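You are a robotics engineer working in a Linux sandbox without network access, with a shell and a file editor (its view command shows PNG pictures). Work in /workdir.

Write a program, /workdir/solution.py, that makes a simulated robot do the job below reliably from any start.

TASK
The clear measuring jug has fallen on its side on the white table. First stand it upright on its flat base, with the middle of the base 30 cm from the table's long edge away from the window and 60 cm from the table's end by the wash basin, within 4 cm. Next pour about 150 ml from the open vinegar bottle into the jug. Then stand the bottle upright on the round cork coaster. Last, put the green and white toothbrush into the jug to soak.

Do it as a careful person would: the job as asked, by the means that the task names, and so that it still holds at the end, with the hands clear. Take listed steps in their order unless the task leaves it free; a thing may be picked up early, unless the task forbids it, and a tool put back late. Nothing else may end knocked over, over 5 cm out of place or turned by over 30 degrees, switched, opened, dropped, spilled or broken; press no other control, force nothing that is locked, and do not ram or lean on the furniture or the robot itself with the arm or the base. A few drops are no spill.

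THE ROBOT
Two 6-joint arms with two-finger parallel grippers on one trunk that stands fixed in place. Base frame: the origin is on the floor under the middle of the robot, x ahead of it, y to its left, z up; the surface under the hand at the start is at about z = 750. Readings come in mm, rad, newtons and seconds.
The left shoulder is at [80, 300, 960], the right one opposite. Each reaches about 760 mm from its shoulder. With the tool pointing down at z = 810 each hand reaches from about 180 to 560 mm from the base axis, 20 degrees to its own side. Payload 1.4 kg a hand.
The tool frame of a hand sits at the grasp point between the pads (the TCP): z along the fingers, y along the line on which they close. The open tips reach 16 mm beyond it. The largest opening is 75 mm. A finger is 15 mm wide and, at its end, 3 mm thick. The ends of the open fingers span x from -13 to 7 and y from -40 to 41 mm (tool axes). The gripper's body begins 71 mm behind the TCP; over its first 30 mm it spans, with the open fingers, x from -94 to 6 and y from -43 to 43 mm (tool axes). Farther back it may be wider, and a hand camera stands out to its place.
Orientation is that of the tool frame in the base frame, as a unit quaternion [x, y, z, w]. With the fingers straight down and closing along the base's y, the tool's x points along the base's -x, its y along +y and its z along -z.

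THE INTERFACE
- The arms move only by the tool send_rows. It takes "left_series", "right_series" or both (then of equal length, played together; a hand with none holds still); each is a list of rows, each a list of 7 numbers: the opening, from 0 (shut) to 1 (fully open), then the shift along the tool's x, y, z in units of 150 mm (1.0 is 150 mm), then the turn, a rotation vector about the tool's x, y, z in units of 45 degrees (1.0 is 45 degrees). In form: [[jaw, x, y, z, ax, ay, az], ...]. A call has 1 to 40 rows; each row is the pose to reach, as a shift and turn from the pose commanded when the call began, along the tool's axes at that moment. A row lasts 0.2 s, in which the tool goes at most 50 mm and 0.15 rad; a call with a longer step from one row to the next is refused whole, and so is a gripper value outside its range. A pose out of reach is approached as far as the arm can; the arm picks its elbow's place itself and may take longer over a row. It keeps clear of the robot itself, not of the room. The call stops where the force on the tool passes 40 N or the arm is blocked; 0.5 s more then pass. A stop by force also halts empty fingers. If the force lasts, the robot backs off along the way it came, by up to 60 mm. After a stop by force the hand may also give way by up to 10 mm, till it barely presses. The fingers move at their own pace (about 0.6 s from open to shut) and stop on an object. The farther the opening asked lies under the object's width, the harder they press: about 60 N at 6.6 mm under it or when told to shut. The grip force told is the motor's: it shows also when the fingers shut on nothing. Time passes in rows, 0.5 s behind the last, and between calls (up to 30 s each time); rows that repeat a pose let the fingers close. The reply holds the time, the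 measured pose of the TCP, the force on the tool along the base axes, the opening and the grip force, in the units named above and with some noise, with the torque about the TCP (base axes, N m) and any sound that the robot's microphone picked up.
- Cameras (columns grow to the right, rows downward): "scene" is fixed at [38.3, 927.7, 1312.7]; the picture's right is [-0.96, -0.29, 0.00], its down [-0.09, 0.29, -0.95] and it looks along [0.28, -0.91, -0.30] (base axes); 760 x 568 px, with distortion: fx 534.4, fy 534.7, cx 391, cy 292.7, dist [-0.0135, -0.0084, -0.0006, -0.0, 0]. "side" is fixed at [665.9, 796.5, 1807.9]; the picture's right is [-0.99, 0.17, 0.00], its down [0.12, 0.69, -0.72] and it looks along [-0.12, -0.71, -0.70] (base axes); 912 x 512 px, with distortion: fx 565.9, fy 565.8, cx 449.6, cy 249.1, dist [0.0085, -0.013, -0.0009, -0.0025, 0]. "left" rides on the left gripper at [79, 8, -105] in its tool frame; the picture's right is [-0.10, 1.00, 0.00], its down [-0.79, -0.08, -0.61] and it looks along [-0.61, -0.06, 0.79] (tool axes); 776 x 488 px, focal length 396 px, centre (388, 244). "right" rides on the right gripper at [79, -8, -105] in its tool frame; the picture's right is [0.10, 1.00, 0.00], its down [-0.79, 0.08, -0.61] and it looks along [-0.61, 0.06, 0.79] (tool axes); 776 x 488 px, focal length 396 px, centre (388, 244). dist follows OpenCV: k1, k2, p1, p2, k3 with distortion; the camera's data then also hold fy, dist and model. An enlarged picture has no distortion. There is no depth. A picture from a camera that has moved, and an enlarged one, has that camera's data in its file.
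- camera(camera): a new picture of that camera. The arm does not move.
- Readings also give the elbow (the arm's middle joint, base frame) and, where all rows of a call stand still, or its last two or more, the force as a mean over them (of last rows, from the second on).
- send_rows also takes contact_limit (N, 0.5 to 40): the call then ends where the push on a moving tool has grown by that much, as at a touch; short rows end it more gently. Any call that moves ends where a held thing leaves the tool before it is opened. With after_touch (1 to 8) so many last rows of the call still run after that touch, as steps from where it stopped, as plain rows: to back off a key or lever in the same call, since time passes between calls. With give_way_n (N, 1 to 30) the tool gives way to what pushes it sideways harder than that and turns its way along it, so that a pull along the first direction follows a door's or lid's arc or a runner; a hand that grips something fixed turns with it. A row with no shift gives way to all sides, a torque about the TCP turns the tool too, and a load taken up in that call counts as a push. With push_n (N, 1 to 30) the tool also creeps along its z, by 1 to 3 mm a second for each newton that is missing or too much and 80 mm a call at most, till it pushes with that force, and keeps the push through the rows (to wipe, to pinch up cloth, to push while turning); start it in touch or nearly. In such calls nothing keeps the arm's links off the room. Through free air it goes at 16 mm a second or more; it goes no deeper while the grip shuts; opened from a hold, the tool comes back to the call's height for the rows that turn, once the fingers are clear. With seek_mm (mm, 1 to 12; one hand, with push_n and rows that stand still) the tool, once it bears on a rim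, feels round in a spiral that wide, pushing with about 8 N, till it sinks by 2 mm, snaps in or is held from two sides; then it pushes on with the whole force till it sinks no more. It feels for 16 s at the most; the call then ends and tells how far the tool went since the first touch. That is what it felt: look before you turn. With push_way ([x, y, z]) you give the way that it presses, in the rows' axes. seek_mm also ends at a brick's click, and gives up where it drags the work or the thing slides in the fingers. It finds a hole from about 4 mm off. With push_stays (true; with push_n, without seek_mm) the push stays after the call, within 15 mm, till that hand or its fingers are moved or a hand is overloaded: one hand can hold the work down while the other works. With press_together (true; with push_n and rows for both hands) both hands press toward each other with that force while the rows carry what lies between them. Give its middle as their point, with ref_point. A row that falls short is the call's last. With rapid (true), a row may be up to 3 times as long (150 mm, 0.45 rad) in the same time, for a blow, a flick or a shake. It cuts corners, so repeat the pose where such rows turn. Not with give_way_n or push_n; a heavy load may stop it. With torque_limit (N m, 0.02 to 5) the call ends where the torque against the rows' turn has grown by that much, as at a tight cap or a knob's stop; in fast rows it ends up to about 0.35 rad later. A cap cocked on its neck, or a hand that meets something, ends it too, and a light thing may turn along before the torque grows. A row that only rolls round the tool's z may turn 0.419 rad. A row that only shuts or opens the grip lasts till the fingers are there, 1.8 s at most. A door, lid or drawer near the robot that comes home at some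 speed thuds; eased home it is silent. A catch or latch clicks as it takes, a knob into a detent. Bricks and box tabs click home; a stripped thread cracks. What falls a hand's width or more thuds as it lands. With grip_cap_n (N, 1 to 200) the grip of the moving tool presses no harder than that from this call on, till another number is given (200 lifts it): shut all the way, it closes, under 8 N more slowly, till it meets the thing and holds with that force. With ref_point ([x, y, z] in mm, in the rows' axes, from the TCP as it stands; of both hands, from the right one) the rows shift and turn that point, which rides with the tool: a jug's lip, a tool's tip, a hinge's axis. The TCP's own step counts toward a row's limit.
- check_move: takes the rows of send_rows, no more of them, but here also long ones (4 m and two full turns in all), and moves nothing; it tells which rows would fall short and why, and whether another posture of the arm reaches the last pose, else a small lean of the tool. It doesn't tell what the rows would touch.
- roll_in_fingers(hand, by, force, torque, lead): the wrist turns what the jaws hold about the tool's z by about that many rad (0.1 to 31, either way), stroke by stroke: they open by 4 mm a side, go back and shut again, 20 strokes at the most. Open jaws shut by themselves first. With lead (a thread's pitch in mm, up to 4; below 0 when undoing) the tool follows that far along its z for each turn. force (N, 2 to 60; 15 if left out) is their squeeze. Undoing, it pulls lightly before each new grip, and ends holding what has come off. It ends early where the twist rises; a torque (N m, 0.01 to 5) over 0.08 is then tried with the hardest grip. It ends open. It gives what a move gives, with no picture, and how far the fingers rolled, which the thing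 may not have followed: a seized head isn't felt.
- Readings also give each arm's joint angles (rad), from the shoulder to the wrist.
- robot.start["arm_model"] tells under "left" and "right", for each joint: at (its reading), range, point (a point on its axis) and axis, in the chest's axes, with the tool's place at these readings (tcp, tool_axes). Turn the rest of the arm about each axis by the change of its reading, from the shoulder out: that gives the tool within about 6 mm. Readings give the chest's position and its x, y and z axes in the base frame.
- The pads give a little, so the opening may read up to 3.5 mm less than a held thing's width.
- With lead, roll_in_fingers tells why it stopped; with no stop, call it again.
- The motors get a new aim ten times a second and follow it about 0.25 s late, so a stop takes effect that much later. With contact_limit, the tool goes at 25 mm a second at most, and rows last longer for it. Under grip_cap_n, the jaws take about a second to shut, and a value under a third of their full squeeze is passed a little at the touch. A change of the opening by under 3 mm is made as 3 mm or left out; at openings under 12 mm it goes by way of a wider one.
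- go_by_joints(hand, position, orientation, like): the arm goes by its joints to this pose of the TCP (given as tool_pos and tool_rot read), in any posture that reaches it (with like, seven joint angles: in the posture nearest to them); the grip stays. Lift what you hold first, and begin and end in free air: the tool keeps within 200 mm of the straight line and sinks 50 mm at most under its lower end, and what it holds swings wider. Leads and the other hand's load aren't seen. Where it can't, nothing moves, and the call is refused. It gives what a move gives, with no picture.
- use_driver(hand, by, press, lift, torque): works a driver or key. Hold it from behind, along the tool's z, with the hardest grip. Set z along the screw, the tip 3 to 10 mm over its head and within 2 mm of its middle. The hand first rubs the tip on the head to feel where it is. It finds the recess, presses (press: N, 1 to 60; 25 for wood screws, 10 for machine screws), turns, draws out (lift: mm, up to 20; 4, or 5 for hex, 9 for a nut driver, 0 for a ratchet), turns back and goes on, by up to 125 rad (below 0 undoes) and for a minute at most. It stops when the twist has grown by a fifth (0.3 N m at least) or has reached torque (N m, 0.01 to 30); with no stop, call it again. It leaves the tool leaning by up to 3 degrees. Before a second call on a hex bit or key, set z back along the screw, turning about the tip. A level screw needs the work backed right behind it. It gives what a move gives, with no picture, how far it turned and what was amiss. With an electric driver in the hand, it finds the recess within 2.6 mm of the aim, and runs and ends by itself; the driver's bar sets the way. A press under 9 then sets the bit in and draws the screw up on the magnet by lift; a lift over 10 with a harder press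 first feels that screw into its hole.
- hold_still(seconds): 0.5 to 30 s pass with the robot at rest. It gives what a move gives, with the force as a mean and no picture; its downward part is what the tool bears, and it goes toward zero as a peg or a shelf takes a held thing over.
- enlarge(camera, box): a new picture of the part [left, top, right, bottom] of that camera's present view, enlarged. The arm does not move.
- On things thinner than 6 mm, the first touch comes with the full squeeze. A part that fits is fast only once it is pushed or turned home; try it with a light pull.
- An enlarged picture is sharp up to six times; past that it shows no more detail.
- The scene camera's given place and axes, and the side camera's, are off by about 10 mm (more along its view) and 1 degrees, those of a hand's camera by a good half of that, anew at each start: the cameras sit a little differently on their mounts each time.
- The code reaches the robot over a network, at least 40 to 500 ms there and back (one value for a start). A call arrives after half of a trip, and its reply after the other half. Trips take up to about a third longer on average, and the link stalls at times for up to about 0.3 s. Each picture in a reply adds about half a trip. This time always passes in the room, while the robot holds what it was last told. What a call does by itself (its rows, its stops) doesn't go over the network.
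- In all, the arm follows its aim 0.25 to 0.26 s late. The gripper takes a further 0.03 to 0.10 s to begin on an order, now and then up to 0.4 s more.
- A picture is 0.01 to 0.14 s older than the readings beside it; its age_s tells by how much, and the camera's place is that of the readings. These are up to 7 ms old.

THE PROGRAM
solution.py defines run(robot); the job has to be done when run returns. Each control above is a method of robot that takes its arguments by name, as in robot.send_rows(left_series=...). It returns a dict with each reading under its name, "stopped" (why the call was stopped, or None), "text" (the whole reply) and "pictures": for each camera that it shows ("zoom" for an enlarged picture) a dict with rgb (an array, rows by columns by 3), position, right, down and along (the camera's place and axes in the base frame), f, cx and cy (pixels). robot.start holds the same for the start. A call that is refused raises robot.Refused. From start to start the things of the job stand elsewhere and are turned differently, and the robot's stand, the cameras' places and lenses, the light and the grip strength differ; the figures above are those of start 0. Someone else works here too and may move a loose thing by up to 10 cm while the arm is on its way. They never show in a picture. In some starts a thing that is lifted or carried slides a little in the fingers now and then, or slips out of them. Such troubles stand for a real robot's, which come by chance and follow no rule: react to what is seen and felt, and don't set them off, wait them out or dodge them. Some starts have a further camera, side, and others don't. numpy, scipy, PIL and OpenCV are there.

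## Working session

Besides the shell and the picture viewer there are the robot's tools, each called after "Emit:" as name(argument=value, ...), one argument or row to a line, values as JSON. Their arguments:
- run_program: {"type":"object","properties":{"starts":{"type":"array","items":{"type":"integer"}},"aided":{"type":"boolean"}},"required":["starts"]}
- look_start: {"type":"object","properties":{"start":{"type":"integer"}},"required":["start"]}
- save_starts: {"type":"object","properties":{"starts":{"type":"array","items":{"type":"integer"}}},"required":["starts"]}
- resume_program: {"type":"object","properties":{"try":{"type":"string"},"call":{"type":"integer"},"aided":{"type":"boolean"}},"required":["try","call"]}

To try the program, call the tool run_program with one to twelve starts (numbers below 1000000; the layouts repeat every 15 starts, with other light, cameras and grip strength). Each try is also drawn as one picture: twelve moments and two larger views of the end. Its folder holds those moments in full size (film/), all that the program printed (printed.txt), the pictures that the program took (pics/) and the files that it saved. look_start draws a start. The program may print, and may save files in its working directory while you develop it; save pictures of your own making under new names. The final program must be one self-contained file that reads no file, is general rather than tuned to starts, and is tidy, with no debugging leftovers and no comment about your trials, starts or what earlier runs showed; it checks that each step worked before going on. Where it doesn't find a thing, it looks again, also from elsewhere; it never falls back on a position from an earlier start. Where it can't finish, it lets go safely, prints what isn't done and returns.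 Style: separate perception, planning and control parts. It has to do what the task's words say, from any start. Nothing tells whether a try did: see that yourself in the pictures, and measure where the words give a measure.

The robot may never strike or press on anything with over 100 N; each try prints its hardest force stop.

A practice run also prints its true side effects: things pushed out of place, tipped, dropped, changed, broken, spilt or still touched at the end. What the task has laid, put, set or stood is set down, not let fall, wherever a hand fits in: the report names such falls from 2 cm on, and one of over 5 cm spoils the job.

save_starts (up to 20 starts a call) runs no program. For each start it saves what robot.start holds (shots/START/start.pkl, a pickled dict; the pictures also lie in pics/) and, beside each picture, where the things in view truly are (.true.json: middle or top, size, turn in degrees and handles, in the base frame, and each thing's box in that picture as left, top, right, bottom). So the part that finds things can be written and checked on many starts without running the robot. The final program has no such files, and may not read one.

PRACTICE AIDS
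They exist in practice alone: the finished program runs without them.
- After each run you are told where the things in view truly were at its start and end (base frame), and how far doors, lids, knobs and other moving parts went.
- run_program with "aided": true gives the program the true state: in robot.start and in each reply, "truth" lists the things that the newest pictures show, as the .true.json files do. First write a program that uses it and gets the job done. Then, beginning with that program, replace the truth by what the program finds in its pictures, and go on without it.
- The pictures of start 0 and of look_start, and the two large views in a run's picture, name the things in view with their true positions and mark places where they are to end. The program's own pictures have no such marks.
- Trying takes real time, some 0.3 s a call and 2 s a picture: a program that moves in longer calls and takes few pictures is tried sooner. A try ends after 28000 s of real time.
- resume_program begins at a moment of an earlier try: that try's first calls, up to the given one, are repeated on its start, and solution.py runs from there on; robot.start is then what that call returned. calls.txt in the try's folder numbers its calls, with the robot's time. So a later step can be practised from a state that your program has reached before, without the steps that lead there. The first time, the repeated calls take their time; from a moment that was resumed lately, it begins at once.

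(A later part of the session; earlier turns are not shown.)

```bash
cd /workdir; cat src/c_plans.py src/d_control.py
```

```text
def backed(poses, lengths):
    """Tool poses (..., 4, 4) drawn back along the fingers by each of the lengths: (..., n, 4, 4)."""
    return poses[..., None, :, :] @ shift(-np.outer(lengths, UP))


def raised(poses, heights):
    return shift(np.outer(heights, UP)) @ poses[..., None, :, :]


def gap_to(clouds, points):
    """The least distance from each set of points (..., n, 3) to the clouds, up to 100."""
    tree = cKDTree(np.vstack(list(clouds) + [[[0, 0, -1000]]]))
    return np.minimum(tree.query(points, distance_upper_bound=100)[0].min(-1), 100)


def fits_hand(grasps, shape, opening, least):
    """Which grasps (tool poses in the thing's frame) let the open hand come in without touching the thing."""
    hand, tree = hand_spheres("left", opening), cKDTree(shape.points(4.0))
    gap = tree.query(apply(backed(grasps, (0, 15, 30)), hand[:, :3]))[0] - hand[:, 3]
    return (gap[..., :FINGER_SPHERES].min((1, 2)) > least) & (gap[..., FINGER_SPHERES:].min((1, 2)) > 7)


Handling = collections.namedtuple("Handling", [
    "opening",      # with which the hand comes
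    "standoffs",    # the distances from which it looks again
    "press",        # how far it sinks before it shuts, so that the fingertips surely touch the table
    "held",         # the range of its opening once the thing is held
    "mass",         # in kg
    "low",          # how much lower than elsewhere the fingers may go
    "lift",         # how high the thing is lifted
    "rest"])        # the height of the thing's origin when it rests on the table
HANDLING = {"jug": Handling(38.0, (80, 34), 0.0, (-1, 9), 0.12, 25.0, 60.0, 0.0),
            "bottle": Handling(MAX_OPENING, (85, 52), 0.0, (58, 70), 0.68, 25.0, 170.0, 0.0),
            "brush": Handling(44.0, (90, 35), 5.0, (3, 18), 0.0, 60.0, 80.0, Brush.AXIS_Z)}


def jug_grasps():
    """Pinches of the wall at the rim, clear of handle and spout, with the fingers slanted along the rim."""
    pinches = [pose(about(1, Jug.TAPER) @ tool_axes(-UP, [way, 0, 0]) @ about(1, -slant), [58, 0, 134])
               for way in (1, -1) for slant in np.radians([0, 20, 35, 45, 55])]
    places = np.radians(np.r_[45:136:15, -135:-44:15])
    grasps = np.array([pose(about(2, place)) @ pinch for place in places for pinch in pinches])
    return grasps[fits_hand(grasps, Jug, HANDLING["jug"].opening, 1.5)]


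def bottle_grasps():
    """Grips round the body from the side, the fingers along x and a little downward."""
    grasps = np.array([pose(about(1, dip) @ tool_axes([1, 0, 0], [0, way, 0]), [0, 0, height]) @ shift([0, 0, 4])
                       for way in (1, -1) for height in (92, 106) for dip in np.radians([10, 18, 25, 34])])
    return grasps[fits_hand(grasps, Bottle, MAX_OPENING, 1.0)]


def camera_is_up(grasp):
    return grasp[2, 0] > 0


def brush_grasps():
    """Grips across the handle near its end, the fingers slanted toward the head."""
    grasps = []
    for x, way, slant in itertools.product((-84, -72), (1, -1), np.radians([-15, 0, 12, 24, 36])):
        R = about(1, -slant) @ tool_axes(-UP, [0, way, 0])
        lowest = (np.array([[-9, 0, 13], [0, 0, 16], [7, 0, 16]]) @ R[2]).min()
        grasps.append(pose(R, np.array([x, 0, 0]) - R[:, 2] * (lowest + Brush.AXIS_Z - 1.5) / R[2, 2]))
    return np.array(grasps)


def rate_pick(space, name, tools):
    way_in = backed(tools, np.linspace(HANDLING[name].standoffs[0], 0, 4))
    ease = space.rate(np.concatenate([way_in, raised(tools, (25, 50))], -3), HANDLING[name].low)
    return ease * space.roominess(way_in[..., 0, :, :])


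def rate_place(space, name, tools):
    way_out = backed(tools, np.linspace(0, HANDLING[name].standoffs[0], 4))
    ease = space.rate(np.concatenate([raised(tools, (50, 25)), way_out], -3), HANDLING[name].low)
    return ease * space.roominess(way_out[..., -1, :, :])


def ranked(rating, count):
    """Index tuples of the best ratings above zero."""
    order = np.argsort(-rating, axis=None)[:count]
    return [np.unravel_index(k, rating.shape) for k in order if rating.flat[k] > 0]


def best_rating(options):
    return options[0][0] if options else -1.0


def joint_rating(*ratings):
    """Mostly the worst of the ratings; the others decide between equals."""
    ratings = np.broadcast_arrays(*ratings)
    return np.min(ratings, axis=0) * (1 + 0.3 * np.mean(np.clip(ratings, 0, 1), axis=0))


def jug_goals(scene):
    """The jug's poses at its place, and how well each leaves room round it; the handle should not face the bottle."""
    goals = pose(about(2, np.radians(np.arange(0, 360, 10))), scene.jug_place)
    room = (gap_to(scene.clouds(without=("jug", "brush")), apply(goals, Jug.points(15))) - 8) / 35
    return goals, np.minimum(room, 1.0 - 0.35 * np.maximum(0, goals[:, :3, 0] @ unit([-0.5, 1, 0])))


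def plan_jug(space, scene):
    """Options (rating, grasp), best first, for taking the jug to its place."""
    grasps, (goals, room) = jug_grasps(), jug_goals(scene)
    pick = rate_pick(space, "jug", scene["jug"] @ grasps)
    grasps, pick = grasps[pick > 0], pick[pick > 0]
    if not len(grasps):
        return []
    rating = joint_rating(pick[:, None], rate_place(space, "jug", goals @ grasps[:, None]), room).max(1)
    return [(rating[k], grasps[k]) for k, in ranked(rating, 5)]


def spun(T, step=10):
    return T @ pose(about(2, np.radians(np.arange(0, 360, step))))


class Pour:
    """The held bottle's poses as it tips toward a heading, its lip as low over the jug as bottle and hand allow."""
    TILTS = np.radians(np.arange(0, 111, 5))
    LIP = np.array([Bottle.LIP_RADIUS, 0, Bottle.HEIGHT])
    SHORT = np.interp(np.degrees(TILTS), [0, 15, 45, 110], [120, 100, 20, 20])     # of the jug's middle
    LEAST = np.interp(np.degrees(TILTS), [0, 60], [Bottle.HEIGHT + HANDLING["bottle"].lift, Jug.HEIGHT + 28])

    def __init__(self, grasp, spin, way):
        self.way, self.spin = way, spin
        hand = hand_spheres("left", 2 * Bottle.RADIUS)
        body = np.vstack([Bottle.points(6.0), skin(apply(grasp, hand[:, :3]), hand[:, 3] + 6)]) @ about(2, spin).T
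        body = (body - self.LIP) @ np.swapaxes(about(1, self.TILTS), 1, 2)
        aside = np.maximum(np.hypot(body[..., 0] - self.SHORT[:, None], body[..., 1]) - Jug.RIM_RADIUS - 8, 0)
        allowed = np.where(aside < 14, Jug.HEIGHT + np.sqrt(np.maximum(14 ** 2 - aside ** 2, 0)), 42)
        heights = (allowed - body[..., 2]).max(1)
        self.heights = np.maximum(np.maximum.accumulate(heights[::-1])[::-1], self.LEAST)

    def poses(self, jug, degrees):
        """Bottle poses (ways, tilts, 4, 4)."""
        way, tilts = np.asarray(self.way)[..., None], np.radians(degrees)
        lip = jug[:3, 3] - np.interp(tilts, self.TILTS, self.SHORT)[:, None] * heading(way)
        lip = lip + np.interp(tilts, self.TILTS, self.heights)[:, None] * UP
        return pose(about(2, way) @ about(1, tilts), lip) @ shift(-self.LIP) @ pose(about(2, self.spin))


def plan_pour(space, scene, grasp):
    """Options (rating, pour), best first."""
    ways = np.radians(np.arange(0, 360, 15))
    spins = np.radians(np.arange(-90, 91, 22.5)) - np.arctan2(grasp[1, 2], grasp[0, 2])
    handle_and_spout = np.vstack([Jug.HANDLE, [-Jug.RIM_RADIUS - Jug.SPOUT, 0, Jug.HEIGHT]])
    others = scene.clouds(without=("bottle", "jug")) + [apply(scene["jug"], handle_and_spout)]
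    toward_watcher = heading(ways) @ unit((space.other_shoulder - scene["jug"][:3, 3]) * [0.3, 1, 0])
    open_view = np.interp(toward_watcher, [-1, -0.5, 0, 1], [0.05, 0.3, 0.75, 1.0])
    rating = []
    for spin in spins:
        pour = Pour(grasp, spin, ways)
        bottles = pour.poses(scene["jug"], np.arange(0, 101, 10))
        room = gap_to(others, apply(bottles, Bottle.points(25))).min(-1)
        drop = np.interp(np.radians(70), pour.TILTS, pour.heights) - Jug.HEIGHT
        ease = space.rate(bottles @ grasp, wanted=16.0)
        rating.append(joint_rating(ease, (room - 8) / 14, min(1, 45 / drop), open_view))
    rating = np.array(rating)
    return [(rating[k, m], Pour(grasp, spins[k], ways[m])) for k, m in ranked(rating, 8)]


class Dose:
    """How far to tip the bottle next: each degree frees about as much vinegar, which runs out over some seconds."""
    FIRST, LAST, ML_PER_DEGREE, LAG = 68.0, 102.0, 25.0, 3.5

    def __init__(self, amount):
        self.amount, self.tilt, self.pending, self.flowing, self.steps = amount, self.FIRST, 0.0, False, 0

    def restart(self, amount):
        """Go on from a settled amount; a top-up goes back to the last tilt and at least one step further."""
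        self.amount, self.pending, self.steps = amount, 0.3 * self.pending, 0

    def advance(self):
        if self.flowing:
            wanted = np.clip(0.7 * (AMOUNT_ML - self.amount) + 5, 15, 60)
            step = np.clip((wanted - self.pending) / self.ML_PER_DEGREE, 0, 2)
        else:
            step = (3.0 if self.tilt < 76 else 2.0) if self.amount < 70 else 1.0
        self.tilt, self.pending, self.steps = self.tilt + step, self.pending + step * self.ML_PER_DEGREE, self.steps + 1

    def note(self, reading, seconds):
        """Take in the gauge's reading; where it lags far behind, go by what should have run."""
        run = self.pending * (1 - np.exp(-seconds / self.LAG))
        self.pending -= run
        self.flowing = self.flowing or reading > self.amount + 8
        if self.flowing:
            self.amount = max(reading, self.amount + run * (0.4 if reading > self.amount - 8 else 1.0))

    @property
    def complete(self):
        enough = self.flowing and self.steps > 0 and self.amount + 0.6 * self.pending + 7 > AMOUNT_ML
        return enough or self.tilt > self.LAST


def plan_set_down(space, name, goals, grasp, liking=1.0):
    """Options (rating, goal), best first."""
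    rating = joint_rating(rate_place(space, name, goals @ grasp), liking)
    return [(rating[k], goals[k]) for k, in ranked(rating, 8)]


def coaster_goals(scene):
    return spun(shift(scene["coaster"][:3, 3] + Coaster.HEIGHT * UP))


def plan_coaster(space, scene, grasp):
    return plan_set_down(space, "bottle", coaster_goals(scene), grasp)


def resting_goals(scene, name, origin, textures):
    """Poses in which a thing rests on the table round its origin, and how well each keeps near it and in the clear."""
    offsets = np.vstack([[0, 0, 0], circle(60, 0, 6), circle(120, 0, 12), circle(180, 0, 12)])
    goals = spun(shift(np.r_[origin[:2], TABLE_Z + HANDLING[name].rest] + offsets)[:, None], 20).reshape(-1, 4, 4)
    points, area = apply(goals, Scene.SHAPES[name].points(20)), scene.area()
    inside = ((points[..., :2] > area[:, 0]) & (points[..., :2] < area[:, 1] - 60)).all((1, 2))
    away = np.hypot(*(goals[:, :2, 3] - origin[:2]).T)
    plain = np.max([texture.plain_share(points * [1, 1, 0]) for texture in textures], axis=0)
    missing = [lathe([0, 50], [0, 150], 15) * [1, 1, 0] + np.r_[place[:2], TABLE_Z]
               for other, place in scene.sought.items()
               if place is not None and scene[other] is None and other != "brush"]
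    rating = np.min([(gap_to(scene.clouds(without=(name,)), points) - 8) / 30, 0.2 + gap_to(missing, points) / 20,
                     1 - away / 400, np.where(away < 1, 1, 0.1 + 0.9 * plain ** 12)], axis=0)
    return goals, np.where(inside, rating, -1.0)


def bottle_holds(space, scene, needs):
    """The ways (space, grasp, rating) of holding the bottle with which all the plans in needs can be carried out."""
    for grasp in bottle_grasps():
        for sign in (1, -1) if camera_is_up(grasp) else (0,):
            ratings = [0.7 if sign else 1.0]
            for plan in needs:
                if ratings[-1] > 0:
                    ratings.append(min(best_rating(plan(space.rolled(sign), scene, grasp)), 1.0))
            if ratings[-1] > 0:
                yield space.rolled(sign), grasp, ratings


def plan_bottle(space, scene, needs):
    """Options (rating, grasp), best first, for taking the bottle."""
    options = []
    for room, grasp, ratings in bottle_holds(space, scene, needs):
        grasps = spun(np.eye(4)) @ grasp
        rating = joint_rating(rate_pick(room, "bottle", scene["bottle"] @ grasps), *ratings)
        options += [(rating[k], grasps[k]) for k, in ranked(rating, 3)]
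    return sorted(options, key=lambda option: -option[0])[:8]


def rate_bottle_places(space, scene, standing, needs):
    """How well the bottle can be taken, from any side, where it stands in each of the poses."""
    rating = np.full(len(standing), -1.0)
    for room, grasp, ratings in bottle_holds(space, scene, needs):
        rating = np.maximum(rating, np.minimum(rate_pick(room, "bottle", standing @ grasp), min(ratings)))
    return np.where(distance(standing[:, None], standing) < 1, rating, -1.0).max(1)


def brush_goals(scene):
    """Poses of the brush with its head on the jug's floor and its handle leaning toward the far rim."""
    ways, leans, spins = np.meshgrid(np.radians(np.arange(0, 360, 20)), np.radians([6, 15, 24]),
                                     np.radians(np.arange(0, 360, 30)), indexing="ij")
    R = about(2, ways) @ about(1, np.pi / 2 - leans) @ about(0, spins)
    head = scene["jug"][:3, 3] + heading(ways) * 30 + (Jug.FLOOR + 7) * UP
    spout = np.abs(heading(ways) @ scene["jug"][:3, 0])
    liking = 1 - 1.2 * (0.42 - leans) - 0.05 * spout
    return (pose(R, head) @ shift([-Brush.HALF, 0, 0])).reshape(-1, 4, 4), liking.ravel()


def plan_dip(space, scene, grasp):
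    """Options (rating, goal), best first, for lowering the brush into the jug from above its rim."""
    goals, liking = brush_goals(scene)
    tools = goals @ grasp
    way = np.concatenate([raised(tools, np.linspace(Jug.HEIGHT + 25, 0, 5)), backed(tools, (25, 50))], -3)
    rating = joint_rating(space.rate(way, wanted=16.0), liking)
    return [(rating[k], goals[k]) for k, in ranked(rating, 8)]


def rate_brush_grasps(space, scene, lying):
    """How well each grasp takes the brush from each of its lying poses into the jug: (poses, grasps)."""
    grasps = brush_grasps()
    pick = rate_pick(space, "brush", lying[:, None] @ grasps)
    dip = [best_rating(plan_dip(space, scene, g)) if p > 0 else -1 for g, p in zip(grasps, pick.max(0))]
    return joint_rating(pick, dip)


def rate_brush_places(space, scene, lying):
    return rate_brush_grasps(space, scene, lying).max(1)


def plan_brush(space, scene):
    """Options (rating, grasp), best first, for a grasp with which the brush goes into the jug."""
    rating, grasps = rate_brush_grasps(space, scene, scene["brush"][None])[0], brush_grasps()
    return [(rating[k], grasps[k]) for k, in ranked(rating, 4)]


def plan_brush_move(space, scene):
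    """Options (rating, grasp), best first, for just taking the brush up."""
    grasps = np.concatenate([shift([x, 0, 0]) @ brush_grasps() for x in (0, 40, 90)])
    rating = joint_rating(rate_pick(space, "brush", scene["brush"] @ grasps), 1 - np.abs(grasps[:, 0, 2]))
    return [(rating[k], grasps[k]) for k, in ranked(rating, 4)]


# ======================================================================================
# Control
# ======================================================================================

class Trouble(Exception):
    """A step did not go as planned."""


class Lost(Trouble):
    """A thing is not where it was taken to be."""


class Stopped(Trouble):
    """An arm was stopped on its way, and may have touched something."""


def tool_reading(reply, side):
    return pose(Rotation.from_quat(reply[side + "_tool_rot"]).as_matrix(), reply[side + "_tool_pos"])


class Arm:
    """Moves one arm along true tool poses. The calibration turns them into what the motors must read."""
    DRAG = np.array([0.0025, 0.001, 0.001, 0.001, 0.004, 0.004])      # rad lost to friction without any torque
    FRICTION = np.array([0.1, 0.105, 0.095, 0.07, 0.07, 0.07])        # share of the torque that friction takes

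    def __init__(self, robot, side, calibration):
        self.robot, self.side, self.calibration = robot, side, calibration
        self.kinematics = calibration.kinematics[side]
        self.grip, self.load = 1.0, 0.0       # the opening asked for, and the kg that the hand bears
        self.holds, self.held = None, None    # the name of the thing in the hand, and its pose in the tool frame
        self.trim = np.zeros((2, 6))          # the joints' need beyond the reckoned lead: always, and the way they go
        self.way = np.zeros(6)                # how each joint last went against its friction, from -1 to 1
        self.read(robot.start)
        self.aim = self.reading
        self.command = self.kinematics.forward(self.reading)

    def read(self, reply):
        """The joint angles are taken from the tool's pose, which is told more finely, where the two agree."""
        self.reply, self.opening = reply, reply[self.side + "_width"]
        told = np.array(reply[self.side + "_joint angles"])[JOINTS]
        fine = self.kinematics.inverse(tool_reading(reply, self.side))[0]
        self.reading = fine if np.abs(fine - told).max() < 0.004 else told

    @property
    def pose(self):
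        return self.calibration.tool(self.side, self.reading, self.load)

    @property
    def q(self):
        return self.kinematics.inverse(self.pose)[0]

    def lead(self, q, load):
        """By how much the command must lead the soft joints to bear a load, and to overcome their friction."""
        own, total = gravity_torques(self.kinematics, q, 0.0), gravity_torques(self.kinematics, q, load)
        return (own - total) / STIFFNESS, self.DRAG + self.FRICTION * np.abs(total) / STIFFNESS

    def commanded(self, q):
        return self.kinematics.forward(np.clip(q, self.kinematics.low + 0.005, self.kinematics.high - 0.005))

    def send(self, commands, **options):
        """Send commanded poses as rows. Returns why the arm stopped, or None."""
        steps = inverse(self.command) @ commands
        rows = np.c_[np.full(len(steps), self.grip), steps[:, :3, 3] / 150, turn_of(steps) / (np.pi / 4)]
        self.read(self.robot.send_rows(**{self.side + "_series": rows.tolist()}, **options))
        self.command = commands[-1]
        stopped = self.reply["stopped"] or next((str(v) for k, v in self.reply.items() if "out of reach" in k), None)
        if not stopped or self.only_sagged(stopped):
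            return None
        self.load = self.load if self.opening > 1.5 else 0.0
        self.aim, self.trim = self.reading, np.zeros((2, 6))
        self.take_command(self.commanded(self.reading + 0.85 * self.lead(self.reading, self.load)[0]))
        return stopped

    def only_sagged(self, stopped):
        """Whether a loaded arm that was taken as blocked gets to its aim after all."""
        def miss():
            return distance(*self.kinematics.forward(np.array([self.reading, self.aim])))
        print("  STOP", stopped, round(miss()))  # DEBUG
        sagged = "blocked" in stopped and self.load > 0.3 and miss() < 90
        return sagged and self.take_command(self.command) and miss() < 25

    def take_command(self, command):
        """A stop replaces the commanded pose by one that is not told: give the arm a known one again."""
        self.command = command
        try:
            self.read(self.robot.go_by_joints(hand=self.side, position=command[:3, 3].tolist(),
                                              orientation=Rotation.from_matrix(command[:3, :3]).as_quat().tolist(),
                                              like=self.reply[self.side + "_joint angles"]))
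        except self.robot.Refused:
            return False
        return True

    def drive(self, q, sag, friction, **options):
        """One call through joint readings, each led against the load and against friction."""
        way, ways = np.zeros(6), []
        for step in np.diff(np.vstack([self.reading, q]), axis=0):
            way = np.clip(way + np.clip(step / 0.002, -0.7, 0.7), -1, 1)
            ways.append(way)
        led, self.way = q + sag + self.trim[0] + np.array(ways) * np.maximum(friction + self.trim[1], 0), way
        if np.abs(sag[-1]).max() > 0.04:
            # the robot takes an arm that rests far from its command as blocked, unless it reads a force to match:
            # friction bears some of the load at the shoulder and the wrist, and the elbow keeps its strain
            strain = np.r_[way[0], np.sign(sag[-1, 1:4]) * [-0.7, 1.6, -0.3], way[4:]]
            led, self.way = np.vstack([led, np.tile(led[-1] + (strain - way) * friction[-1], (4, 1))]), np.zeros(6)
        commands = self.commanded(led)
        first = between(self.command, commands[0], int(row_count(self.command, commands[0])) + 2)[1:-1]
        self.aim = q[-1]
        return self.send(np.concatenate([first, commands]), **options)

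    def follow(self, poses, speed=1.0, loads=None, **options):
        """Go through true tool poses, starting and ending gently. Returns why the arm stopped, or None."""
        loads = np.full(len(poses), self.load) if loads is None else loads
        q = self.calibration.readings(self.side, poses, loads)
        q += np.linspace(1, 0, len(q))[:, None] * (self.reading - q[0])
        sag, friction = self.lead(q, loads)
        T = self.kinematics.forward(q + sag)
        lengths = np.maximum(row_count(T[:-1], T[1:]), np.abs(np.diff(q, axis=0)).max(1) / 0.14)
        done = np.r_[0, np.cumsum(lengths + 1e-6)]
        calls = int(done[-1] / speed / 30) + 1
        rows = np.arange(int(done[-1] / speed / calls) + 4) + 0.5
        at = np.cumsum(np.tile(np.minimum(3, np.minimum(rows, rows[::-1])), calls))
        table = np.stack([np.interp(at / at[-1] * done[-1], done, c) for c in np.c_[q, sag, friction, loads].T], -1)
        for part in np.split(table, calls):
            self.load = part[-1, 18]
            stopped = self.drive(*np.split(part[:, :18], 3, axis=1), **options)
            if stopped:
                return stopped
        return None

    def run(self, poses, speed=1.0, loads=None):
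        stopped = self.follow(poses, speed, loads)
        if stopped:
            raise Stopped(f"the {self.side} arm was stopped: {stopped}")

    def travel(self, path, speed=1.0):
        self.trim = np.zeros((2, 6))
        self.run(self.kinematics.forward(path), speed)

    def slide(self, goal, speed=0.5):
        """A straight move to a true tool pose."""
        self.run(between(self.pose, goal, 12), speed)

    def learn(self):
        """Take in by how much the last move fell short in free air: as friction, as bias and as weight."""
        shares = np.array([1 - self.way ** 2 / 2, self.way / 2])
        self.trim, self.aim = np.clip(self.trim + shares * (self.aim - self.reading), -0.06, 0.06), self.reading
        if self.load > 0.2:
            per_kg, friction = self.lead(self.reading, 1.0)
            more = (per_kg / friction ** 2) @ self.trim[0] / ((per_kg / friction ** 2) @ per_kg)
            self.load += more
            self.trim[0] -= more * per_kg

    def move_to(self, goal, speed=0.5, within=2.5):
        """A straight move, repeated until the soft joints have brought the tool to this true pose."""
        log = []  # DEBUG
        for _ in range(4):
            self.slide(goal, speed)
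            self.learn()
            miss = max(distance(self.pose, goal), 100 * np.linalg.norm(turn_of(inverse(goal) @ self.pose)))
            log.append(round(miss, 1))  # DEBUG
            if miss < within:
                break
        print("  move", *log, "load %.2f" % self.load)  # DEBUG

    def bear(self, load):
        """Take up a load, or leave it to the table, without moving."""
        self.trim = np.zeros((2, 6))
        self.run(np.repeat(self.pose[None], 8, 0), 0.2, np.linspace(self.load, load, 8))

    def rest(self):
        """Take the strain off the joints' friction, so that the arm does not creep."""
        self.aim = self.reading
        self.send(self.commanded(self.reading + self.lead(self.reading, self.load)[0])[None])

    def set_grip(self, opening, rows=4, **options):
        self.grip = float(np.clip(opening / MAX_OPENING, 0, 1))
        self.send(np.repeat(self.command[None], rows, 0), **options)

    def wait(self, seconds):
        self.read(self.robot.hold_still(seconds=seconds))


def row_count(A, B):
    """How many rows the steps between poses take, with some room to spare."""
    return np.maximum(distance(A, B) / 40, np.linalg.norm(turn_of(inverse(A) @ B), axis=-1) / 0.12)


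class Eyes:
    """Takes pictures with the hands' cameras and ties each into the calibration."""

    def __init__(self, robot, arms, calibration, scene):
        self.robot, self.arms, self.calibration, self.scene = robot, arms, calibration, scene

    def look(self, arm, tie=True):
        arm.wait(0.5)
        picture = self.robot.camera(camera=arm.side)["pictures"][arm.side]
        view = View(picture, arm.side, arm.reading, arm.opening, arm.load)
        self.calibration.add(view)
        self.mask(view)
        if tie and self.calibration.connect(len(self.calibration.views) - 1, reach=24):
            self.calibration.solve(rounds=4)
        return view

    def enlarge(self, view, points):
        """A new, sharper picture of the points, while the arm still stands where it took the view."""
        pixels, size = view.project(points), np.array(view.rgb.shape[1::-1], float)
        box = size * np.clip((np.ptp(pixels, axis=0) / size).max() * 1.25, 1 / 6, 1)
        corner = np.clip((pixels.min(0) + pixels.max(0) - box) / 2, 0, size - box)
        reply = self.robot.enlarge(camera=view.side, box=np.r_[corner, corner + box].round().tolist())
        part = View(reply["pictures"]["zoom"], view.side, view.q, view.opening, view.load, whole=view)
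        self.mask(part)
        return part

    def mask(self, view):
        """Mark what the arms hide, and where known things hide the table."""
        to_camera, margin = inverse(view.pose), 0.015 if self.calibration.fingertips else 0.06
        for piece in hand_outlines(view.opening):
            view.hide(apply(inverse(self.calibration.mount(view.side)), piece), margin)
        for arm in self.arms.values():
            hand = hand_spheres(arm.side, arm.opening)
            centres, radii = arm_spheres(arm.kinematics, hand, arm.q)
            for k in range(len(hand) + 3 if arm.side == view.side else 0, len(radii)):
                view.hide(apply(to_camera, skin(centres[k:k + 1], radii[k:k + 1])), 0.005)
            if arm.holds:
                self.scene[arm.holds] = arm.pose @ arm.held
        for cloud in self.scene.clouds():
            view.hide(apply(to_camera, cloud), 0.02, view.bare)


def make_calibration(start):
    chest = np.array(start["chest position"])
    kinematics = {side: Kinematics(start["arm_model"][side], chest) for side in SIDES}
    mounts = {}
    for side in SIDES:
        picture = start["pictures"][side]
        axes = Rotation.from_matrix(np.stack([picture[k] for k in ("right", "down", "along")], -1)).as_matrix()
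        mounts[side] = inverse(tool_reading(start, side)) @ pose(axes, picture["position"])
    return Calibration(kinematics, mounts)
```

```bash
cd /workdir; cat src/e_job.py | sed -n 1,330p
```

```text
# ======================================================================================
# Skills: looking, taking and setting down, each checked by the cameras
# ======================================================================================

FINDERS = {"jug": find_jug, "bottle": find_bottle, "coaster": find_coaster, "sprayer": find_sprayer,
           "brush": find_brush}
OUTLINES = {"jug": jug_outline, "bottle": bottle_outline, "brush": brush_outline, "coaster": coaster_outline}
MIDDLES = {"jug": (0, 0, 72), "bottle": (0, 0, 110), "brush": (-30, 0, 0), "coaster": (0, 0, 0)}
SEARCH_PLACES = [(x, y, TABLE_Z) for y in (-120, 160, -380, 420) for x in (320, 520)]


class Skills:
    def __init__(self, robot):
        self.calibration, self.scene = make_calibration(robot.start), Scene()
        self.arms = {side: Arm(robot, side, self.calibration) for side in SIDES}
        self.eyes = Eyes(robot, self.arms, self.calibration, self.scene)
        self.fresh = []                           # views taken since a hand last came near a thing
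        self.origins = {}                         # where each thing was taken from
        self.doubts = collections.Counter()       # how often a close look has missed each thing
        self.failures = collections.defaultdict(list)      # the poses at which each thing could not be taken
        self.regrasps = collections.Counter()     # how often each thing was set down for a better grasp

    # ---- moving about ----

    def other(self, arm):
        return self.arms[SIDES[1 - SIDES.index(arm.side)]]

    def holder(self, name):
        return next((arm for arm in self.arms.values() if arm.holds == name), None)

    def space(self, arm, without=(), opening=None, extra=(), alone=False, kg=0.0):
        """The arm's free space. With an opening: for its bare hand. Alone: as if the other arm were parked."""
        other = self.other(arm)
        if other.holds:
            self.scene[other.holds] = other.pose @ other.held
        clouds = self.scene.clouds(without=(arm.holds, "coaster", *without)) + list(extra)
        clouds += [self.scene.ceiling(name, self.scene.sought[name]) for name in self.scene.lost_tall() if not opening]
        load = apply(arm.held, Scene.SHAPES[arm.holds].points(14.0)) if arm.holds and not opening else None
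        space = Space(arm, other, PARKED if alone else other.q, clouds, self.scene.limits(),
                      opening or max(arm.opening, arm.grip * MAX_OPENING), load, kg or arm.load)
        return space.rolled(np.sign(arm.q[5])) if arm.holds == "bottle" and camera_is_up(inverse(arm.held)) else space

    def working_space(self, arm, name):
        """The space in which the arm's work with a thing is planned."""
        loose = (name,) if self.scene.brush_in_jug() else (name, "brush")
        return self.space(arm, loose, HANDLING[name].opening, alone=True, kg=HANDLING[name].mass)

    def go(self, arm, postures, speed=1.0):
        """Take the arm to the first of the postures that it has a way to. Returns its index, or None."""
        space = self.space(arm)
        level = arm.holds in ("bottle", "jug") and tilt_of(arm.pose @ arm.held) < 0.5
        for margin in (28.0, 16.0):
            for k, q in enumerate(postures):
                path = space.route(arm.q, q, arm.held[:3, 2] if level else None, margin, tries=300)
                if path is not None:
                    arm.travel(path, speed * (1 if margin > 20 else 0.6))
                    return k
        return None

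    def reach(self, arm, tools, speed=1.0):
        """Go to the first of the tool poses that there is a way to, with the other arm out of the way."""
        self.park(self.other(arm))
        k = self.go(arm, arm.kinematics.inverse(np.array(tools))[0], speed) if len(tools) else None
        if k is None:
            raise Trouble(f"the {arm.side} arm finds no free way")
        return k

    def park(self, arm):
        if not arm.holds and np.abs(arm.q - PARKED).max() > 0.15:
            arm.grip = 1.0
            self.go(arm, [PARKED, PARKED + [0, -0.2, -0.2, 0, 0, 0]])

    def rise(self, arm, height, speed=0.5):
        way = way_up(self.space(arm, opening=None if arm.holds else max(arm.opening, 1.0)), arm.pose, height)
        if len(way) > 1:
            arm.run(way, speed)

    def withdraw(self, arm, back=60.0):
        """Leave the things as the hand came: an empty one backs off, and then it goes up over them."""
        hand = hand_spheres(arm.side, arm.opening)
        lowest = (apply(arm.pose, hand[:, :3])[:, 2] - hand[:, 3]).min() - TABLE_Z
        if arm.holds:
            lowest = min(lowest, apply(arm.pose @ arm.held, Scene.SHAPES[arm.holds].points(20))[:, 2].min() - TABLE_Z)
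        elif lowest < Bottle.HEIGHT:
            space, way = self.space(arm, opening=max(arm.opening, 1.0)), backed(arm.pose, np.linspace(0, back, 7))
            q, slack = arm.kinematics.inverse(way)
            gaps = space.clearance(q, low=100)
            way = way[np.cumprod((slack >= min(0.02, slack[0])) & (gaps > min(10, gaps[0]) - 6)) > 0]
            if len(way) > 1:
                arm.run(way, 0.3)
        tallest = max([Scene.SHAPES[name].HEIGHT for name in self.scene.lost_tall()], default=100)
        if lowest < tallest + 15:
            self.rise(arm, tallest + 25 - lowest)

    # ---- looking ----

    def view_from(self, arm, points, eye, extra=()):
        """Look at the points from about the eye. Returns the view, or None if the arm cannot get there."""
        arm.grip = 1.0
        postures = viewing_postures(self.space(arm, extra=extra), self.calibration.mount(arm.side), arm.q, points, eye)
        if self.go(arm, postures[:20:5]) is None:
            return None
        arm.rest()
        return self.eyes.look(arm)

    def side_view(self, arm, points, tools, away=290.0, high=130.0):
        """A view by the other hand, from where it is out of the way of this arm's coming tool poses."""
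        helper, middle = self.other(arm), points.mean(0)
        postures = arm.kinematics.inverse(tools)[0]
        swept = skin(*arm_spheres(arm.kinematics, hand_spheres(arm.side, MAX_OPENING), postures))
        toward = unit((helper.kinematics.base - middle) * [1, 1, 0])
        return self.view_from(helper, points, middle + away * toward + high * UP, extra=[with_sag(swept, arm.load)])

    def views_of(self, place):
        """New views of a place on the table from several sides, one after the other, by the free arms."""
        place = np.r_[place[:2], TABLE_Z + 40]
        points = place + np.vstack([circle(90, -40, 8), circle(50, 110, 4)])
        free = [arm for arm in self.arms.values() if not arm.holds]
        for arm in sorted(free, key=lambda a: np.linalg.norm(a.kinematics.base - place)):
            self.park(self.other(arm))
            toward = unit((arm.kinematics.base - place) * [1, 1, 0])
            for angle, away in ((0.8, 190), (-0.8, 190), (0, 60)):
                eye = place + about(2, angle) @ toward * away + 340 * UP
                view = self.view_from(arm, points, eye, extra=[self.scene.ceiling("bottle", place) - 20 * UP])
                if view is not None:
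                    self.fresh = self.fresh[-7:] + [view]
                    yield view

    def find(self, name, views, near=None):
        """Look for a thing in these views and note it in the scene, unless taking it there has failed three times."""
        scene, area = self.scene, self.scene.area(near)
        views = views if near is None else viewing(views, np.r_[near[:2], TABLE_Z + 40], 80)
        if len(views) > 1:
            if name == "brush" and scene["jug"] is not None and is_upright(scene["jug"]):
                scene[name] = find_dipped_brush(views, scene["jug"])
            if name in scene.sought:
                T = FINDERS[name](views, area)
                if T is not None and sum(distance(T, tried) < 160 for tried in self.failures[name]) < 3:
                    scene[name] = T
        if name not in scene.sought: print("  found", name, np.round(scene[name][:3, 3]), len(views), name in OUTLINES and round(confidence(views, OUTLINES[name], scene[name]), 2))  # DEBUG
        return name not in scene.sought

    def locate(self, name):
        """Find a thing: first round the place where it was, then with both hands free, then anywhere."""
        near = self.scene.sought[name]
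        if near is not None and (self.find(name, self.fresh, near) or
                                 any(self.find(name, self.fresh, near) for _ in self.views_of(near))):
            return
        self.scene.lose(name)
        for arm in self.arms.values():
            if arm.holds:
                return self.put_aside(arm)
        for place in np.array(SEARCH_PLACES):
            if any(self.find(name, self.fresh, place) for _ in itertools.islice(self.views_of(place), 2)):
                return
        self.failures[name].clear()
        raise Trouble(f"the {name} is nowhere to be seen")

    def recheck(self, name, views):
        """Fit the pose of a thing on the table to close views; Lost if it is not about where it was."""
        T, outline = self.scene[name], OUTLINES[name]
        spread = [0, 0, 0, 2.2, 4, 2] if name == "bottle" else [0, 0, 0.04, 4, 4, 0]
        axes = about(2, np.arctan2(*(T[:3, 3] - views[0].position)[1::-1]))
        found = fit_outline(views, outline, T, spread, MIDDLES[name], (3, 2, 1.4, 1, 0.7, 0, 0), axes, trust=0.012)
        support, seen = agreement(views, outline, found)
        print("  recheck", name, np.round(found[:3, 3] - T[:3, 3], 1), round(support, 2), round(seen, 2))  # DEBUG
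        if seen < 0.2:
            return
        if name == "brush":
            lead, allowed = -head_lead(views, found), 0.03
        else:
            lead, allowed = rival_lead(views, jug_body if name == "jug" else outline, found, MIDDLES[name]), 0.14
        print("  lead", round(lead, 3))  # DEBUG
        strictness = 0.8 ** self.doubts[name]
        if support < 0.27 * strictness or lead * strictness > allowed or distance(found, T) > 20:
            self.doubts[name] += 1
            self.scene.lose(name)
            raise Lost(f"the {name} is no longer where it was")
        self.scene[name] = slide_to_grip(views, found) if name == "brush" else found

    def check_hold(self, arm, views):
        """Fit the held thing's pose in the hand, where it may have slid; Lost if the hand does not hold it."""
        name, outline, tool = arm.holds, OUTLINES[arm.holds], arm.pose
        least, most = HANDLING[name].held
        if least <= arm.opening <= most:
            watched = any(view.side != arm.side for view in views)
            T = fit_hold(views, outline, tool, arm.held, tries=3 * watched)
            support = agreement(views, outline, T)[0]
            change = inverse(tool) @ T @ inverse(arm.held); print("  hold", name, watched, np.round(change[:3, 3]), np.round(np.degrees(turn_of(change))), round(support, 2), arm.opening)  # DEBUG
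            if watched and support > 0.3:
                arm.held = inverse(tool) @ (slide_to_grip(views, T) if name == "brush" else T)
            if arm.opening > 2 or support > 0.3:
                return
        self.open_hand(arm, tool @ arm.held)
        self.scene.lose(name)
        raise Lost(f"the {name} is not in the hand")

    # ---- taking and setting down ----

    def choose(self, name, plan):
        """The arm with the best options for taking a thing, and those options."""
        plans = [(arm, plan(self.working_space(arm, name), self.scene)) for arm in self.arms.values()]
        print("  plans", name, [round(float(best_rating(o)), 2) for _, o in plans])  # DEBUG
        return max(plans, key=lambda choice: best_rating(choice[1]))

    def take(self, name, arm, options):
        """Grasp a thing by the first option that the arm has a way to, and lift it."""
        handling, thing = HANDLING[name], self.scene[name]
        self.failures[name].append(thing)
        if not options:
            raise Trouble(f"no hand can take the {name} as it lies")
        arm.grip, self.fresh, self.origins[name] = handling.opening / MAX_OPENING, [], thing[:3, 3]
        grasp = options[self.reach(arm, [backed(thing @ grasp, handling.standoffs[:1])[0] for _, grasp in options])][1]
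        for standoff in handling.standoffs:
            arm.move_to(backed(thing @ grasp, [standoff])[0], within=3.0)
            view = self.eyes.look(arm)
            self.recheck(name, [view])
            thing = view.as_felt(self.scene[name])
        arm.move_to(thing @ grasp, speed=0.2, within=2.0 + handling.press / 2)
        if handling.press:
            arm.slide(shift(-handling.press * UP) @ thing @ grasp, speed=0.1)
        arm.set_grip(0, rows=6)
        arm.holds, arm.held = name, inverse(grasp)
        if handling.held[0] <= arm.opening <= handling.held[1]:
            arm.bear(handling.mass + (self.scene.vinegar / 1000 if name == "jug" else 0))
            self.rise(arm, handling.lift, 0.3)
            arm.learn()
        self.check_hold(arm, [self.eyes.look(arm, tie=False)])
        self.failures[name].clear()
        return arm

    def open_hand(self, arm, T):
        """Let go of the held thing, which is then at T."""
        self.scene[arm.holds], opening = T, HANDLING[arm.holds].opening
        arm.holds, arm.held = None, None
        if arm.load:
            arm.bear(0.0)
        arm.set_grip(opening, rows=5)

    def watch_held(self, arm, goal, also=()):
        """Views of the held thing over its goal, by the other hand from the side and by its own camera."""
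        tool = goal @ inverse(arm.held)
        points = np.vstack([apply(arm.pose @ arm.held, Scene.SHAPES[arm.holds].points(70)), *also])
        side = self.side_view(arm, points, np.concatenate([backed(tool, (0, 45, 90)), raised(tool, (60, 120))]))
        return [self.eyes.look(arm, tie=False)] + ([side] if side else [])

    def set_down(self, arm, goals, liking=1.0, onto=None):
        """Carry the held thing over the best goal that the arm has a way to, lower it there and let go."""
        options = plan_set_down(self.working_space(arm, arm.holds), arm.holds, goals, inverse(arm.held), liking)
        goal = options[self.reach(arm, [raised(goal @ inverse(arm.held), [50])[0] for _, goal in options], 0.6)][1]
        arm.move_to(raised(goal @ inverse(arm.held), [35])[0], within=6.0)
        views = self.watch_held(arm, goal, [apply(self.scene[onto], circle(50, 0, 12))] if onto else [])
        self.check_hold(arm, views)
        if onto:
            self.recheck(onto, views)
            goal[:2, 3] = (goal[:2, 3] + self.scene[onto][:2, 3]) / 2       # one flat view is no surer than the rest
        arm.move_to(raised(goal @ inverse(arm.held), [10])[0], speed=0.3, within=3.0)
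        arm.slide(raised(goal @ inverse(arm.held), [-3])[0], speed=0.08)
        print("  down", np.round((arm.pose @ arm.held - goal)[:3, 3], 1), np.degrees(tilt_of(arm.pose @ arm.held)).round(1))  # DEBUG
        self.leave(arm, goal)
        self.scene.doubt(onto)

    def leave(self, arm, T):
        """Let go and draw the hand away; the thing then has to be seen again to count as there."""
        name, self.fresh = arm.holds, []
        self.open_hand(arm, T)
        arm.slide(backed(arm.pose, HANDLING[name].standoffs[1:])[0], speed=0.25)
        self.withdraw(arm, 30.0)
        self.scene.doubt(name)

    def put_aside(self, arm, rate=None):
        """Set the held thing down about where it came from; with a rating of places, where it is handy to take anew."""
        name, textures = arm.holds, [view.texture for view in self.calibration.views if view.texture]
        goals, liking = resting_goals(self.scene, name, self.origins[name], textures)
        if rate:
            self.regrasps[name] += 1
            if self.regrasps[name] > 3:
                raise Trouble(f"there is no good way to hold the {name}")
            handy = [rate(self.working_space(a, name), self.scene, goals) for a in self.arms.values()]
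            liking = np.minimum(liking, np.max(handy, axis=0))
        self.set_down(arm, goals, liking)

    def lower(self, arm):
        """Take the held thing straight down until something bears it, and let go."""
        lowest = apply(arm.pose @ arm.held, Scene.SHAPES[arm.holds].points(20))[:, 2].min()
        arm.follow(between(arm.pose, shift((TABLE_Z - lowest) * UP) @ arm.pose, 12), 0.15)
        self.leave(arm, arm.pose @ arm.held)


# ======================================================================================
# The job
# ======================================================================================

# postures for the first look round; together they show each part of the table from several sides
SURVEY = {"left": [(-0.67, -0.35, 1.79, 1.31, 1.46, 1.77), (-0.60, -0.18, 1.75, 1.39, 1.02, 1.90),
                   (-0.95, -0.36, 1.85, 1.40, 1.10, 1.64), (0.89, -0.11, 1.52, 1.34, 1.62, -0.55),
                   (1.08, -0.14, 1.57, 1.05, 1.98, -1.89), (0.73, -0.36, 1.80, 1.40, 2.32, -1.87),
                   (0.24, -0.19, 1.86, 1.18, 2.44, -1.29), (0.35, -0.11, 1.43, 1.38, 1.77, -0.59)],
          "right": [(0.03, -0.34, 1.73, 1.38, 1.37, 1.29), (-0.30, -0.31, 1.71, 1.40, 1.13, 1.79),
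                    (0.46, -0.31, 1.97, 0.71, 0.81, 1.81), (0.41, -0.23, 1.70, 1.40, 2.34, -0.58),
                    (-0.08, -0.51, 1.98, 1.18, 2.03, -1.41), (0.81, 0.00, 1.29, 1.38, 1.90, -1.90),
                    (0.89, -0.17, 1.52, 1.35, 2.19, -1.79)]}
EDGE_PLACES = [(250, 560), (480, 600), (230, 200), (230, -100)]


class Job(Skills):
    """The steps of the task. Whatever does not hold is done next, so a step that has come undone is done again."""

    def __init__(self, robot):
        super().__init__(robot)
        self.robot = robot
        self.poured = self.confirmed = False
        self.setbacks = 0                     # since a step was last done
        self.placings = collections.Counter()

    def leave_start(self):
        """Draw the shut hands back and up, clear of whatever stands near them."""
        for arm in self.arms.values():
            arm.set_grip(0, rows=3)
            arm.slide(shift([-40, 0, 12]) @ arm.pose, 0.5)
            arm.slide(shift([0, 0, 105]) @ arm.pose, 0.6)
            arm.grip = 1.0
            arm.travel(np.linspace(arm.q, PARKED, 20))

    def survey(self):
        """Look round with both hands, calibrate on these pictures, and find the table's corner and the things."""
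        calibration, scene, views = self.calibration, self.scene, []
        if not calibration.views:
            self.leave_start()
        for side, arm in self.arms.items():
```

```bash
cd /workdir; cat src/e_job.py | sed -n 330,550p; cat src/f_run.py
```

```text
        for side, arm in self.arms.items():
            own = [self.eyes.look(arm, tie=False) for q in SURVEY[side] if self.go(arm, [np.array(q)]) is not None]
            self.park(arm)
            tips = find_fingertips(own) if len(own) > 3 else None
            if tips is not None:
                calibration.fingertips[side] = own[0], tips
            views += own
        calibration.register((60, 15))
        more = (view for place in EDGE_PLACES for view in itertools.islice(self.views_of(np.array(place)), 2))
        while (corner := find_table_corner(views)) is None:
            views.append(next(more, None))
            if views[-1] is None:
                raise Trouble("the table's edges are not to be made out")
        scene.corner = corner
        for name in FINDERS:
            self.find(name, views)
        if "sprayer" in scene.sought:
            with contextlib.suppress(Trouble):
                self.locate("sprayer")
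            scene.sought.pop("sprayer", None)

    def place(self, arm, *goals, **options):
        """Set the held thing down at its place; by the third time it need not be quite so near."""
        name = arm.holds
        self.set_down(arm, *goals, **options)
        self.placings[name] += 1
        if self.placings[name] > 2:
            self.scene.accepted.add(name)

    def stand_jug(self):
        arm = self.holder("jug") or self.take("jug", *self.choose("jug", plan_jug))
        self.scene.lose("brush")
        self.place(arm, *jug_goals(self.scene))

    def take_bottle(self, *needs):
        """The arm that holds the bottle, by a grasp that serves for as many of the plans in needs as may be."""
        for count in range(len(needs), -1, -1):
            if not self.holder("bottle"):
                arm, options = self.choose("bottle", functools.partial(plan_bottle, needs=needs[:count]))
                if best_rating(options) > 0.12 or count == 0:
                    self.take("bottle", arm, options)
        return self.holder("bottle")

    def pour(self):
        """Tip the bottle over the jug while the other hand's camera watches the jug and the level in it."""
        self.scene.accepted.add("jug")
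        arm, scene = self.take_bottle(plan_pour, plan_coaster), self.scene
        helper, jug = self.other(arm), scene["jug"]
        options = plan_pour(self.working_space(arm, "bottle"), scene, inverse(arm.held))
        if not options:
            return self.put_aside(arm, functools.partial(rate_bottle_places, needs=[plan_pour]))
        pour = options[self.reach(arm, [p.poses(jug, [0])[0] @ inverse(arm.held) for _, p in options], 0.6)][1]
        arm.learn()

        def tip(degrees, speed):
            now = np.degrees(tilt_of(arm.pose @ arm.held))
            arm.run(pour.poses(jug, np.linspace(now, degrees, 16)) @ inverse(arm.held), speed)
            arm.learn()

        foot = apply(jug, lathe([0, 30], [52, 54], 30))
        neck = apply(pour.poses(jug, [40])[0], np.outer([120, 180, 230], UP))
        shown = np.vstack([foot, apply(jug, circle(Jug.RIM_RADIUS, Jug.HEIGHT, 5)), neck])
        view = self.side_view(arm, shown, pour.poses(jug, np.arange(0, 101, 10)) @ inverse(arm.held), 290.0, 100.0)
        if view is None or view.sees(foot).mean() < 0.7:
            raise Trouble("there is no place from which to watch the pour")
        self.recheck("jug", [view])
        if not scene.jug_in_place():
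            return
        try:
            jug = scene["jug"]
            tip(40, 0.4)
            view = self.eyes.look(helper, tie=False)
            self.recheck("jug", [view])
            self.check_hold(arm, [view])
            pour = Pour(inverse(arm.held), pour.spin, pour.way)
            tip(Dose.FIRST, 0.3)
            self.dose(arm, tip, lambda: self.eyes.enlarge(view, apply(jug, lathe([0, 45], [55, 55], 20))))
        finally:
            if arm.holds:
                tip(0, 0.5)

    def dose(self, arm, tip, picture):
        """Pour in small steps; stop, let the level settle, and top up if it is short."""
        scene = self.scene
        gauge, dose, known = Gauge(picture(), scene["jug"]), Dose(scene.vinegar), scene.vinegar

        def level():
            amount = gauge.read(picture(), known)
            if amount is None:
                scene.lose("jug")
                raise Lost("the jug has gone from under the bottle")
            return amount

        print("  gauge", round(gauge.support, 2), gauge.floor)  # DEBUG
        while scene.vinegar < AMOUNT_ML - 12 and dose.tilt <= Dose.LAST:
            dose.restart(scene.vinegar)
            while not dose.complete:
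                began = arm.reply["time_s"]
                dose.advance()
                tip(dose.tilt, 0.2)
                reading = level()
                dose.note(reading, arm.reply["time_s"] - began)
                scene.vinegar = dose.amount
                print("%.1f:%.0f/%.0f/%.1fs" % (dose.tilt, reading, dose.pending, arm.reply["time_s"] - began), end=" ")  # DEBUG
            tip(dose.tilt - 12, 0.5)
            arm.wait(2.0)
            scene.vinegar = level() or dose.amount
            print("\n  settled", round(scene.vinegar), "load %.2f" % arm.load)  # DEBUG
        self.poured = True

    def put_bottle(self):
        arm = self.take_bottle(plan_coaster)
        if not plan_coaster(self.working_space(arm, "bottle"), self.scene, inverse(arm.held)):
            return self.put_aside(arm, functools.partial(rate_bottle_places, needs=[plan_coaster]))
        self.place(arm, coaster_goals(self.scene), onto="coaster")

    def soak_brush(self):
        """Take the brush by its end, if need be after laying it down anew, and lower it into the jug head first."""
        arm, scene = self.holder("brush"), self.scene
        scene.accepted.add("bottle")
        if arm is None:
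            arm, options = self.choose("brush", plan_brush)
            if best_rating(options) < (0 if self.regrasps["brush"] else 0.3):
                return self.put_aside(self.take("brush", *self.choose("brush", plan_brush_move)), rate_brush_places)
            self.take("brush", arm, options)
        options = plan_dip(self.working_space(arm, "brush"), scene, inverse(arm.held))
        over = shift((Jug.HEIGHT + 25) * UP)
        goal = options[self.reach(arm, [over @ goal @ inverse(arm.held) for _, goal in options], 0.7)][1]
        views, before = self.watch_held(arm, goal, [apply(scene["jug"], Jug.points(90))]), scene["jug"]
        self.check_hold(arm, views)
        self.recheck("jug", views)
        if scene.jug_in_place():
            goal = shift((scene["jug"] - before)[:3, 3]) @ goal
            arm.move_to(over @ goal @ inverse(arm.held), speed=0.3, within=3.0)
            arm.move_to(goal @ inverse(arm.held), speed=0.3, within=3.0)
            self.leave(arm, goal)
            scene.doubt("jug")

    def undone(self):
        """The steps that do not hold, in their order: the thing to take, how to do it, and what is amiss."""
        scene = self.scene
        steps = [(scene.jug_in_place(), "jug", self.stand_jug, "the jug is not in its place"),
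                 (self.poured, None, self.pour, "the vinegar is not poured"),
                 (scene.bottle_on_coaster(), "bottle", self.put_bottle, "the bottle is not on the coaster"),
                 (scene.brush_in_jug(), "brush", self.soak_brush, "the toothbrush is not in the jug")]
        return [(name or "bottle", do, amiss) for holds, name, do, amiss in steps
                if not holds or name in scene.sought or name and self.holder(name)]

    def advance(self):
        """Do what is needed next. False once the whole job has been seen to hold."""
        scene = self.scene
        if scene.corner is None:
            self.survey()
        for name in ("jug", "bottle", "coaster", "brush"):
            if name in scene.sought and (name != "brush" or name in self.origins or self.undone()[0][0] == name):
                self.locate(name)
                return True
        if not self.undone():
            if self.confirmed:
                return False
            scene.doubt("jug", "bottle", "coaster", "brush")
            self.confirmed = True
            return True
        name, do, _ = self.undone()[0]
        busy = [arm for arm in self.arms.values() if arm.holds and (arm.holds != name or self.setbacks > 1)]
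        self.confirmed = False
        self.put_aside(busy[0]) if busy else do()
        self.setbacks = 0
        return True

    def recover(self, trouble):
        """Feel and see what the hands still hold, and take them away from the things."""
        for arm in self.arms.values():
            if arm.holds:
                with contextlib.suppress(Lost):
                    self.check_hold(arm, [self.eyes.look(arm, tie=False)])
            self.withdraw(arm)
        self.fresh = []
        if not isinstance(trouble, Lost):
            self.setbacks += 1
            if isinstance(trouble, Stopped) or not any(arm.holds for arm in self.arms.values()):
                self.scene.doubt(*(name for name in OUTLINES if not self.holder(name)))

    def work(self):
        troubles, last = collections.Counter(), None
        for _ in range(90):
            try:
                if last:
                    self.recover(last)
                last = None
                if not self.advance():
                    return
            except (Trouble, self.robot.Refused) as trouble:
                print("Trouble:", trouble)
                last = trouble
                troubles[str(trouble)] += 1
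                if troubles[str(trouble)] > 4 or sum(troubles.values()) > 14:
                    return

    def finish(self):
        """Leave nothing in the hands, take them clear of the table, and tell what is not done."""
        for arm in self.arms.values():
            for step in (self.put_aside, self.put_aside, self.lower):
                with contextlib.suppress(Trouble, self.robot.Refused):
                    if arm.holds:
                        step(arm)
        for arm in self.arms.values():
            with contextlib.suppress(Trouble, self.robot.Refused):
                self.withdraw(arm)
                self.park(arm)
        for _, _, amiss in self.undone():
            print("Not done:", amiss)
        if self.poured and abs(self.scene.vinegar - AMOUNT_ML) > 25:
            print("Not done: the amount of vinegar is off")
        print(f"The jug holds about {self.scene.vinegar:.0f} ml.")


def run(robot):
    job = Job(robot)
    try:
        job.work()
    except Exception as error:      # whatever went wrong, the hands are still to be emptied and taken clear
        print("Stopped early:", repr(error))
    job.finish()
```

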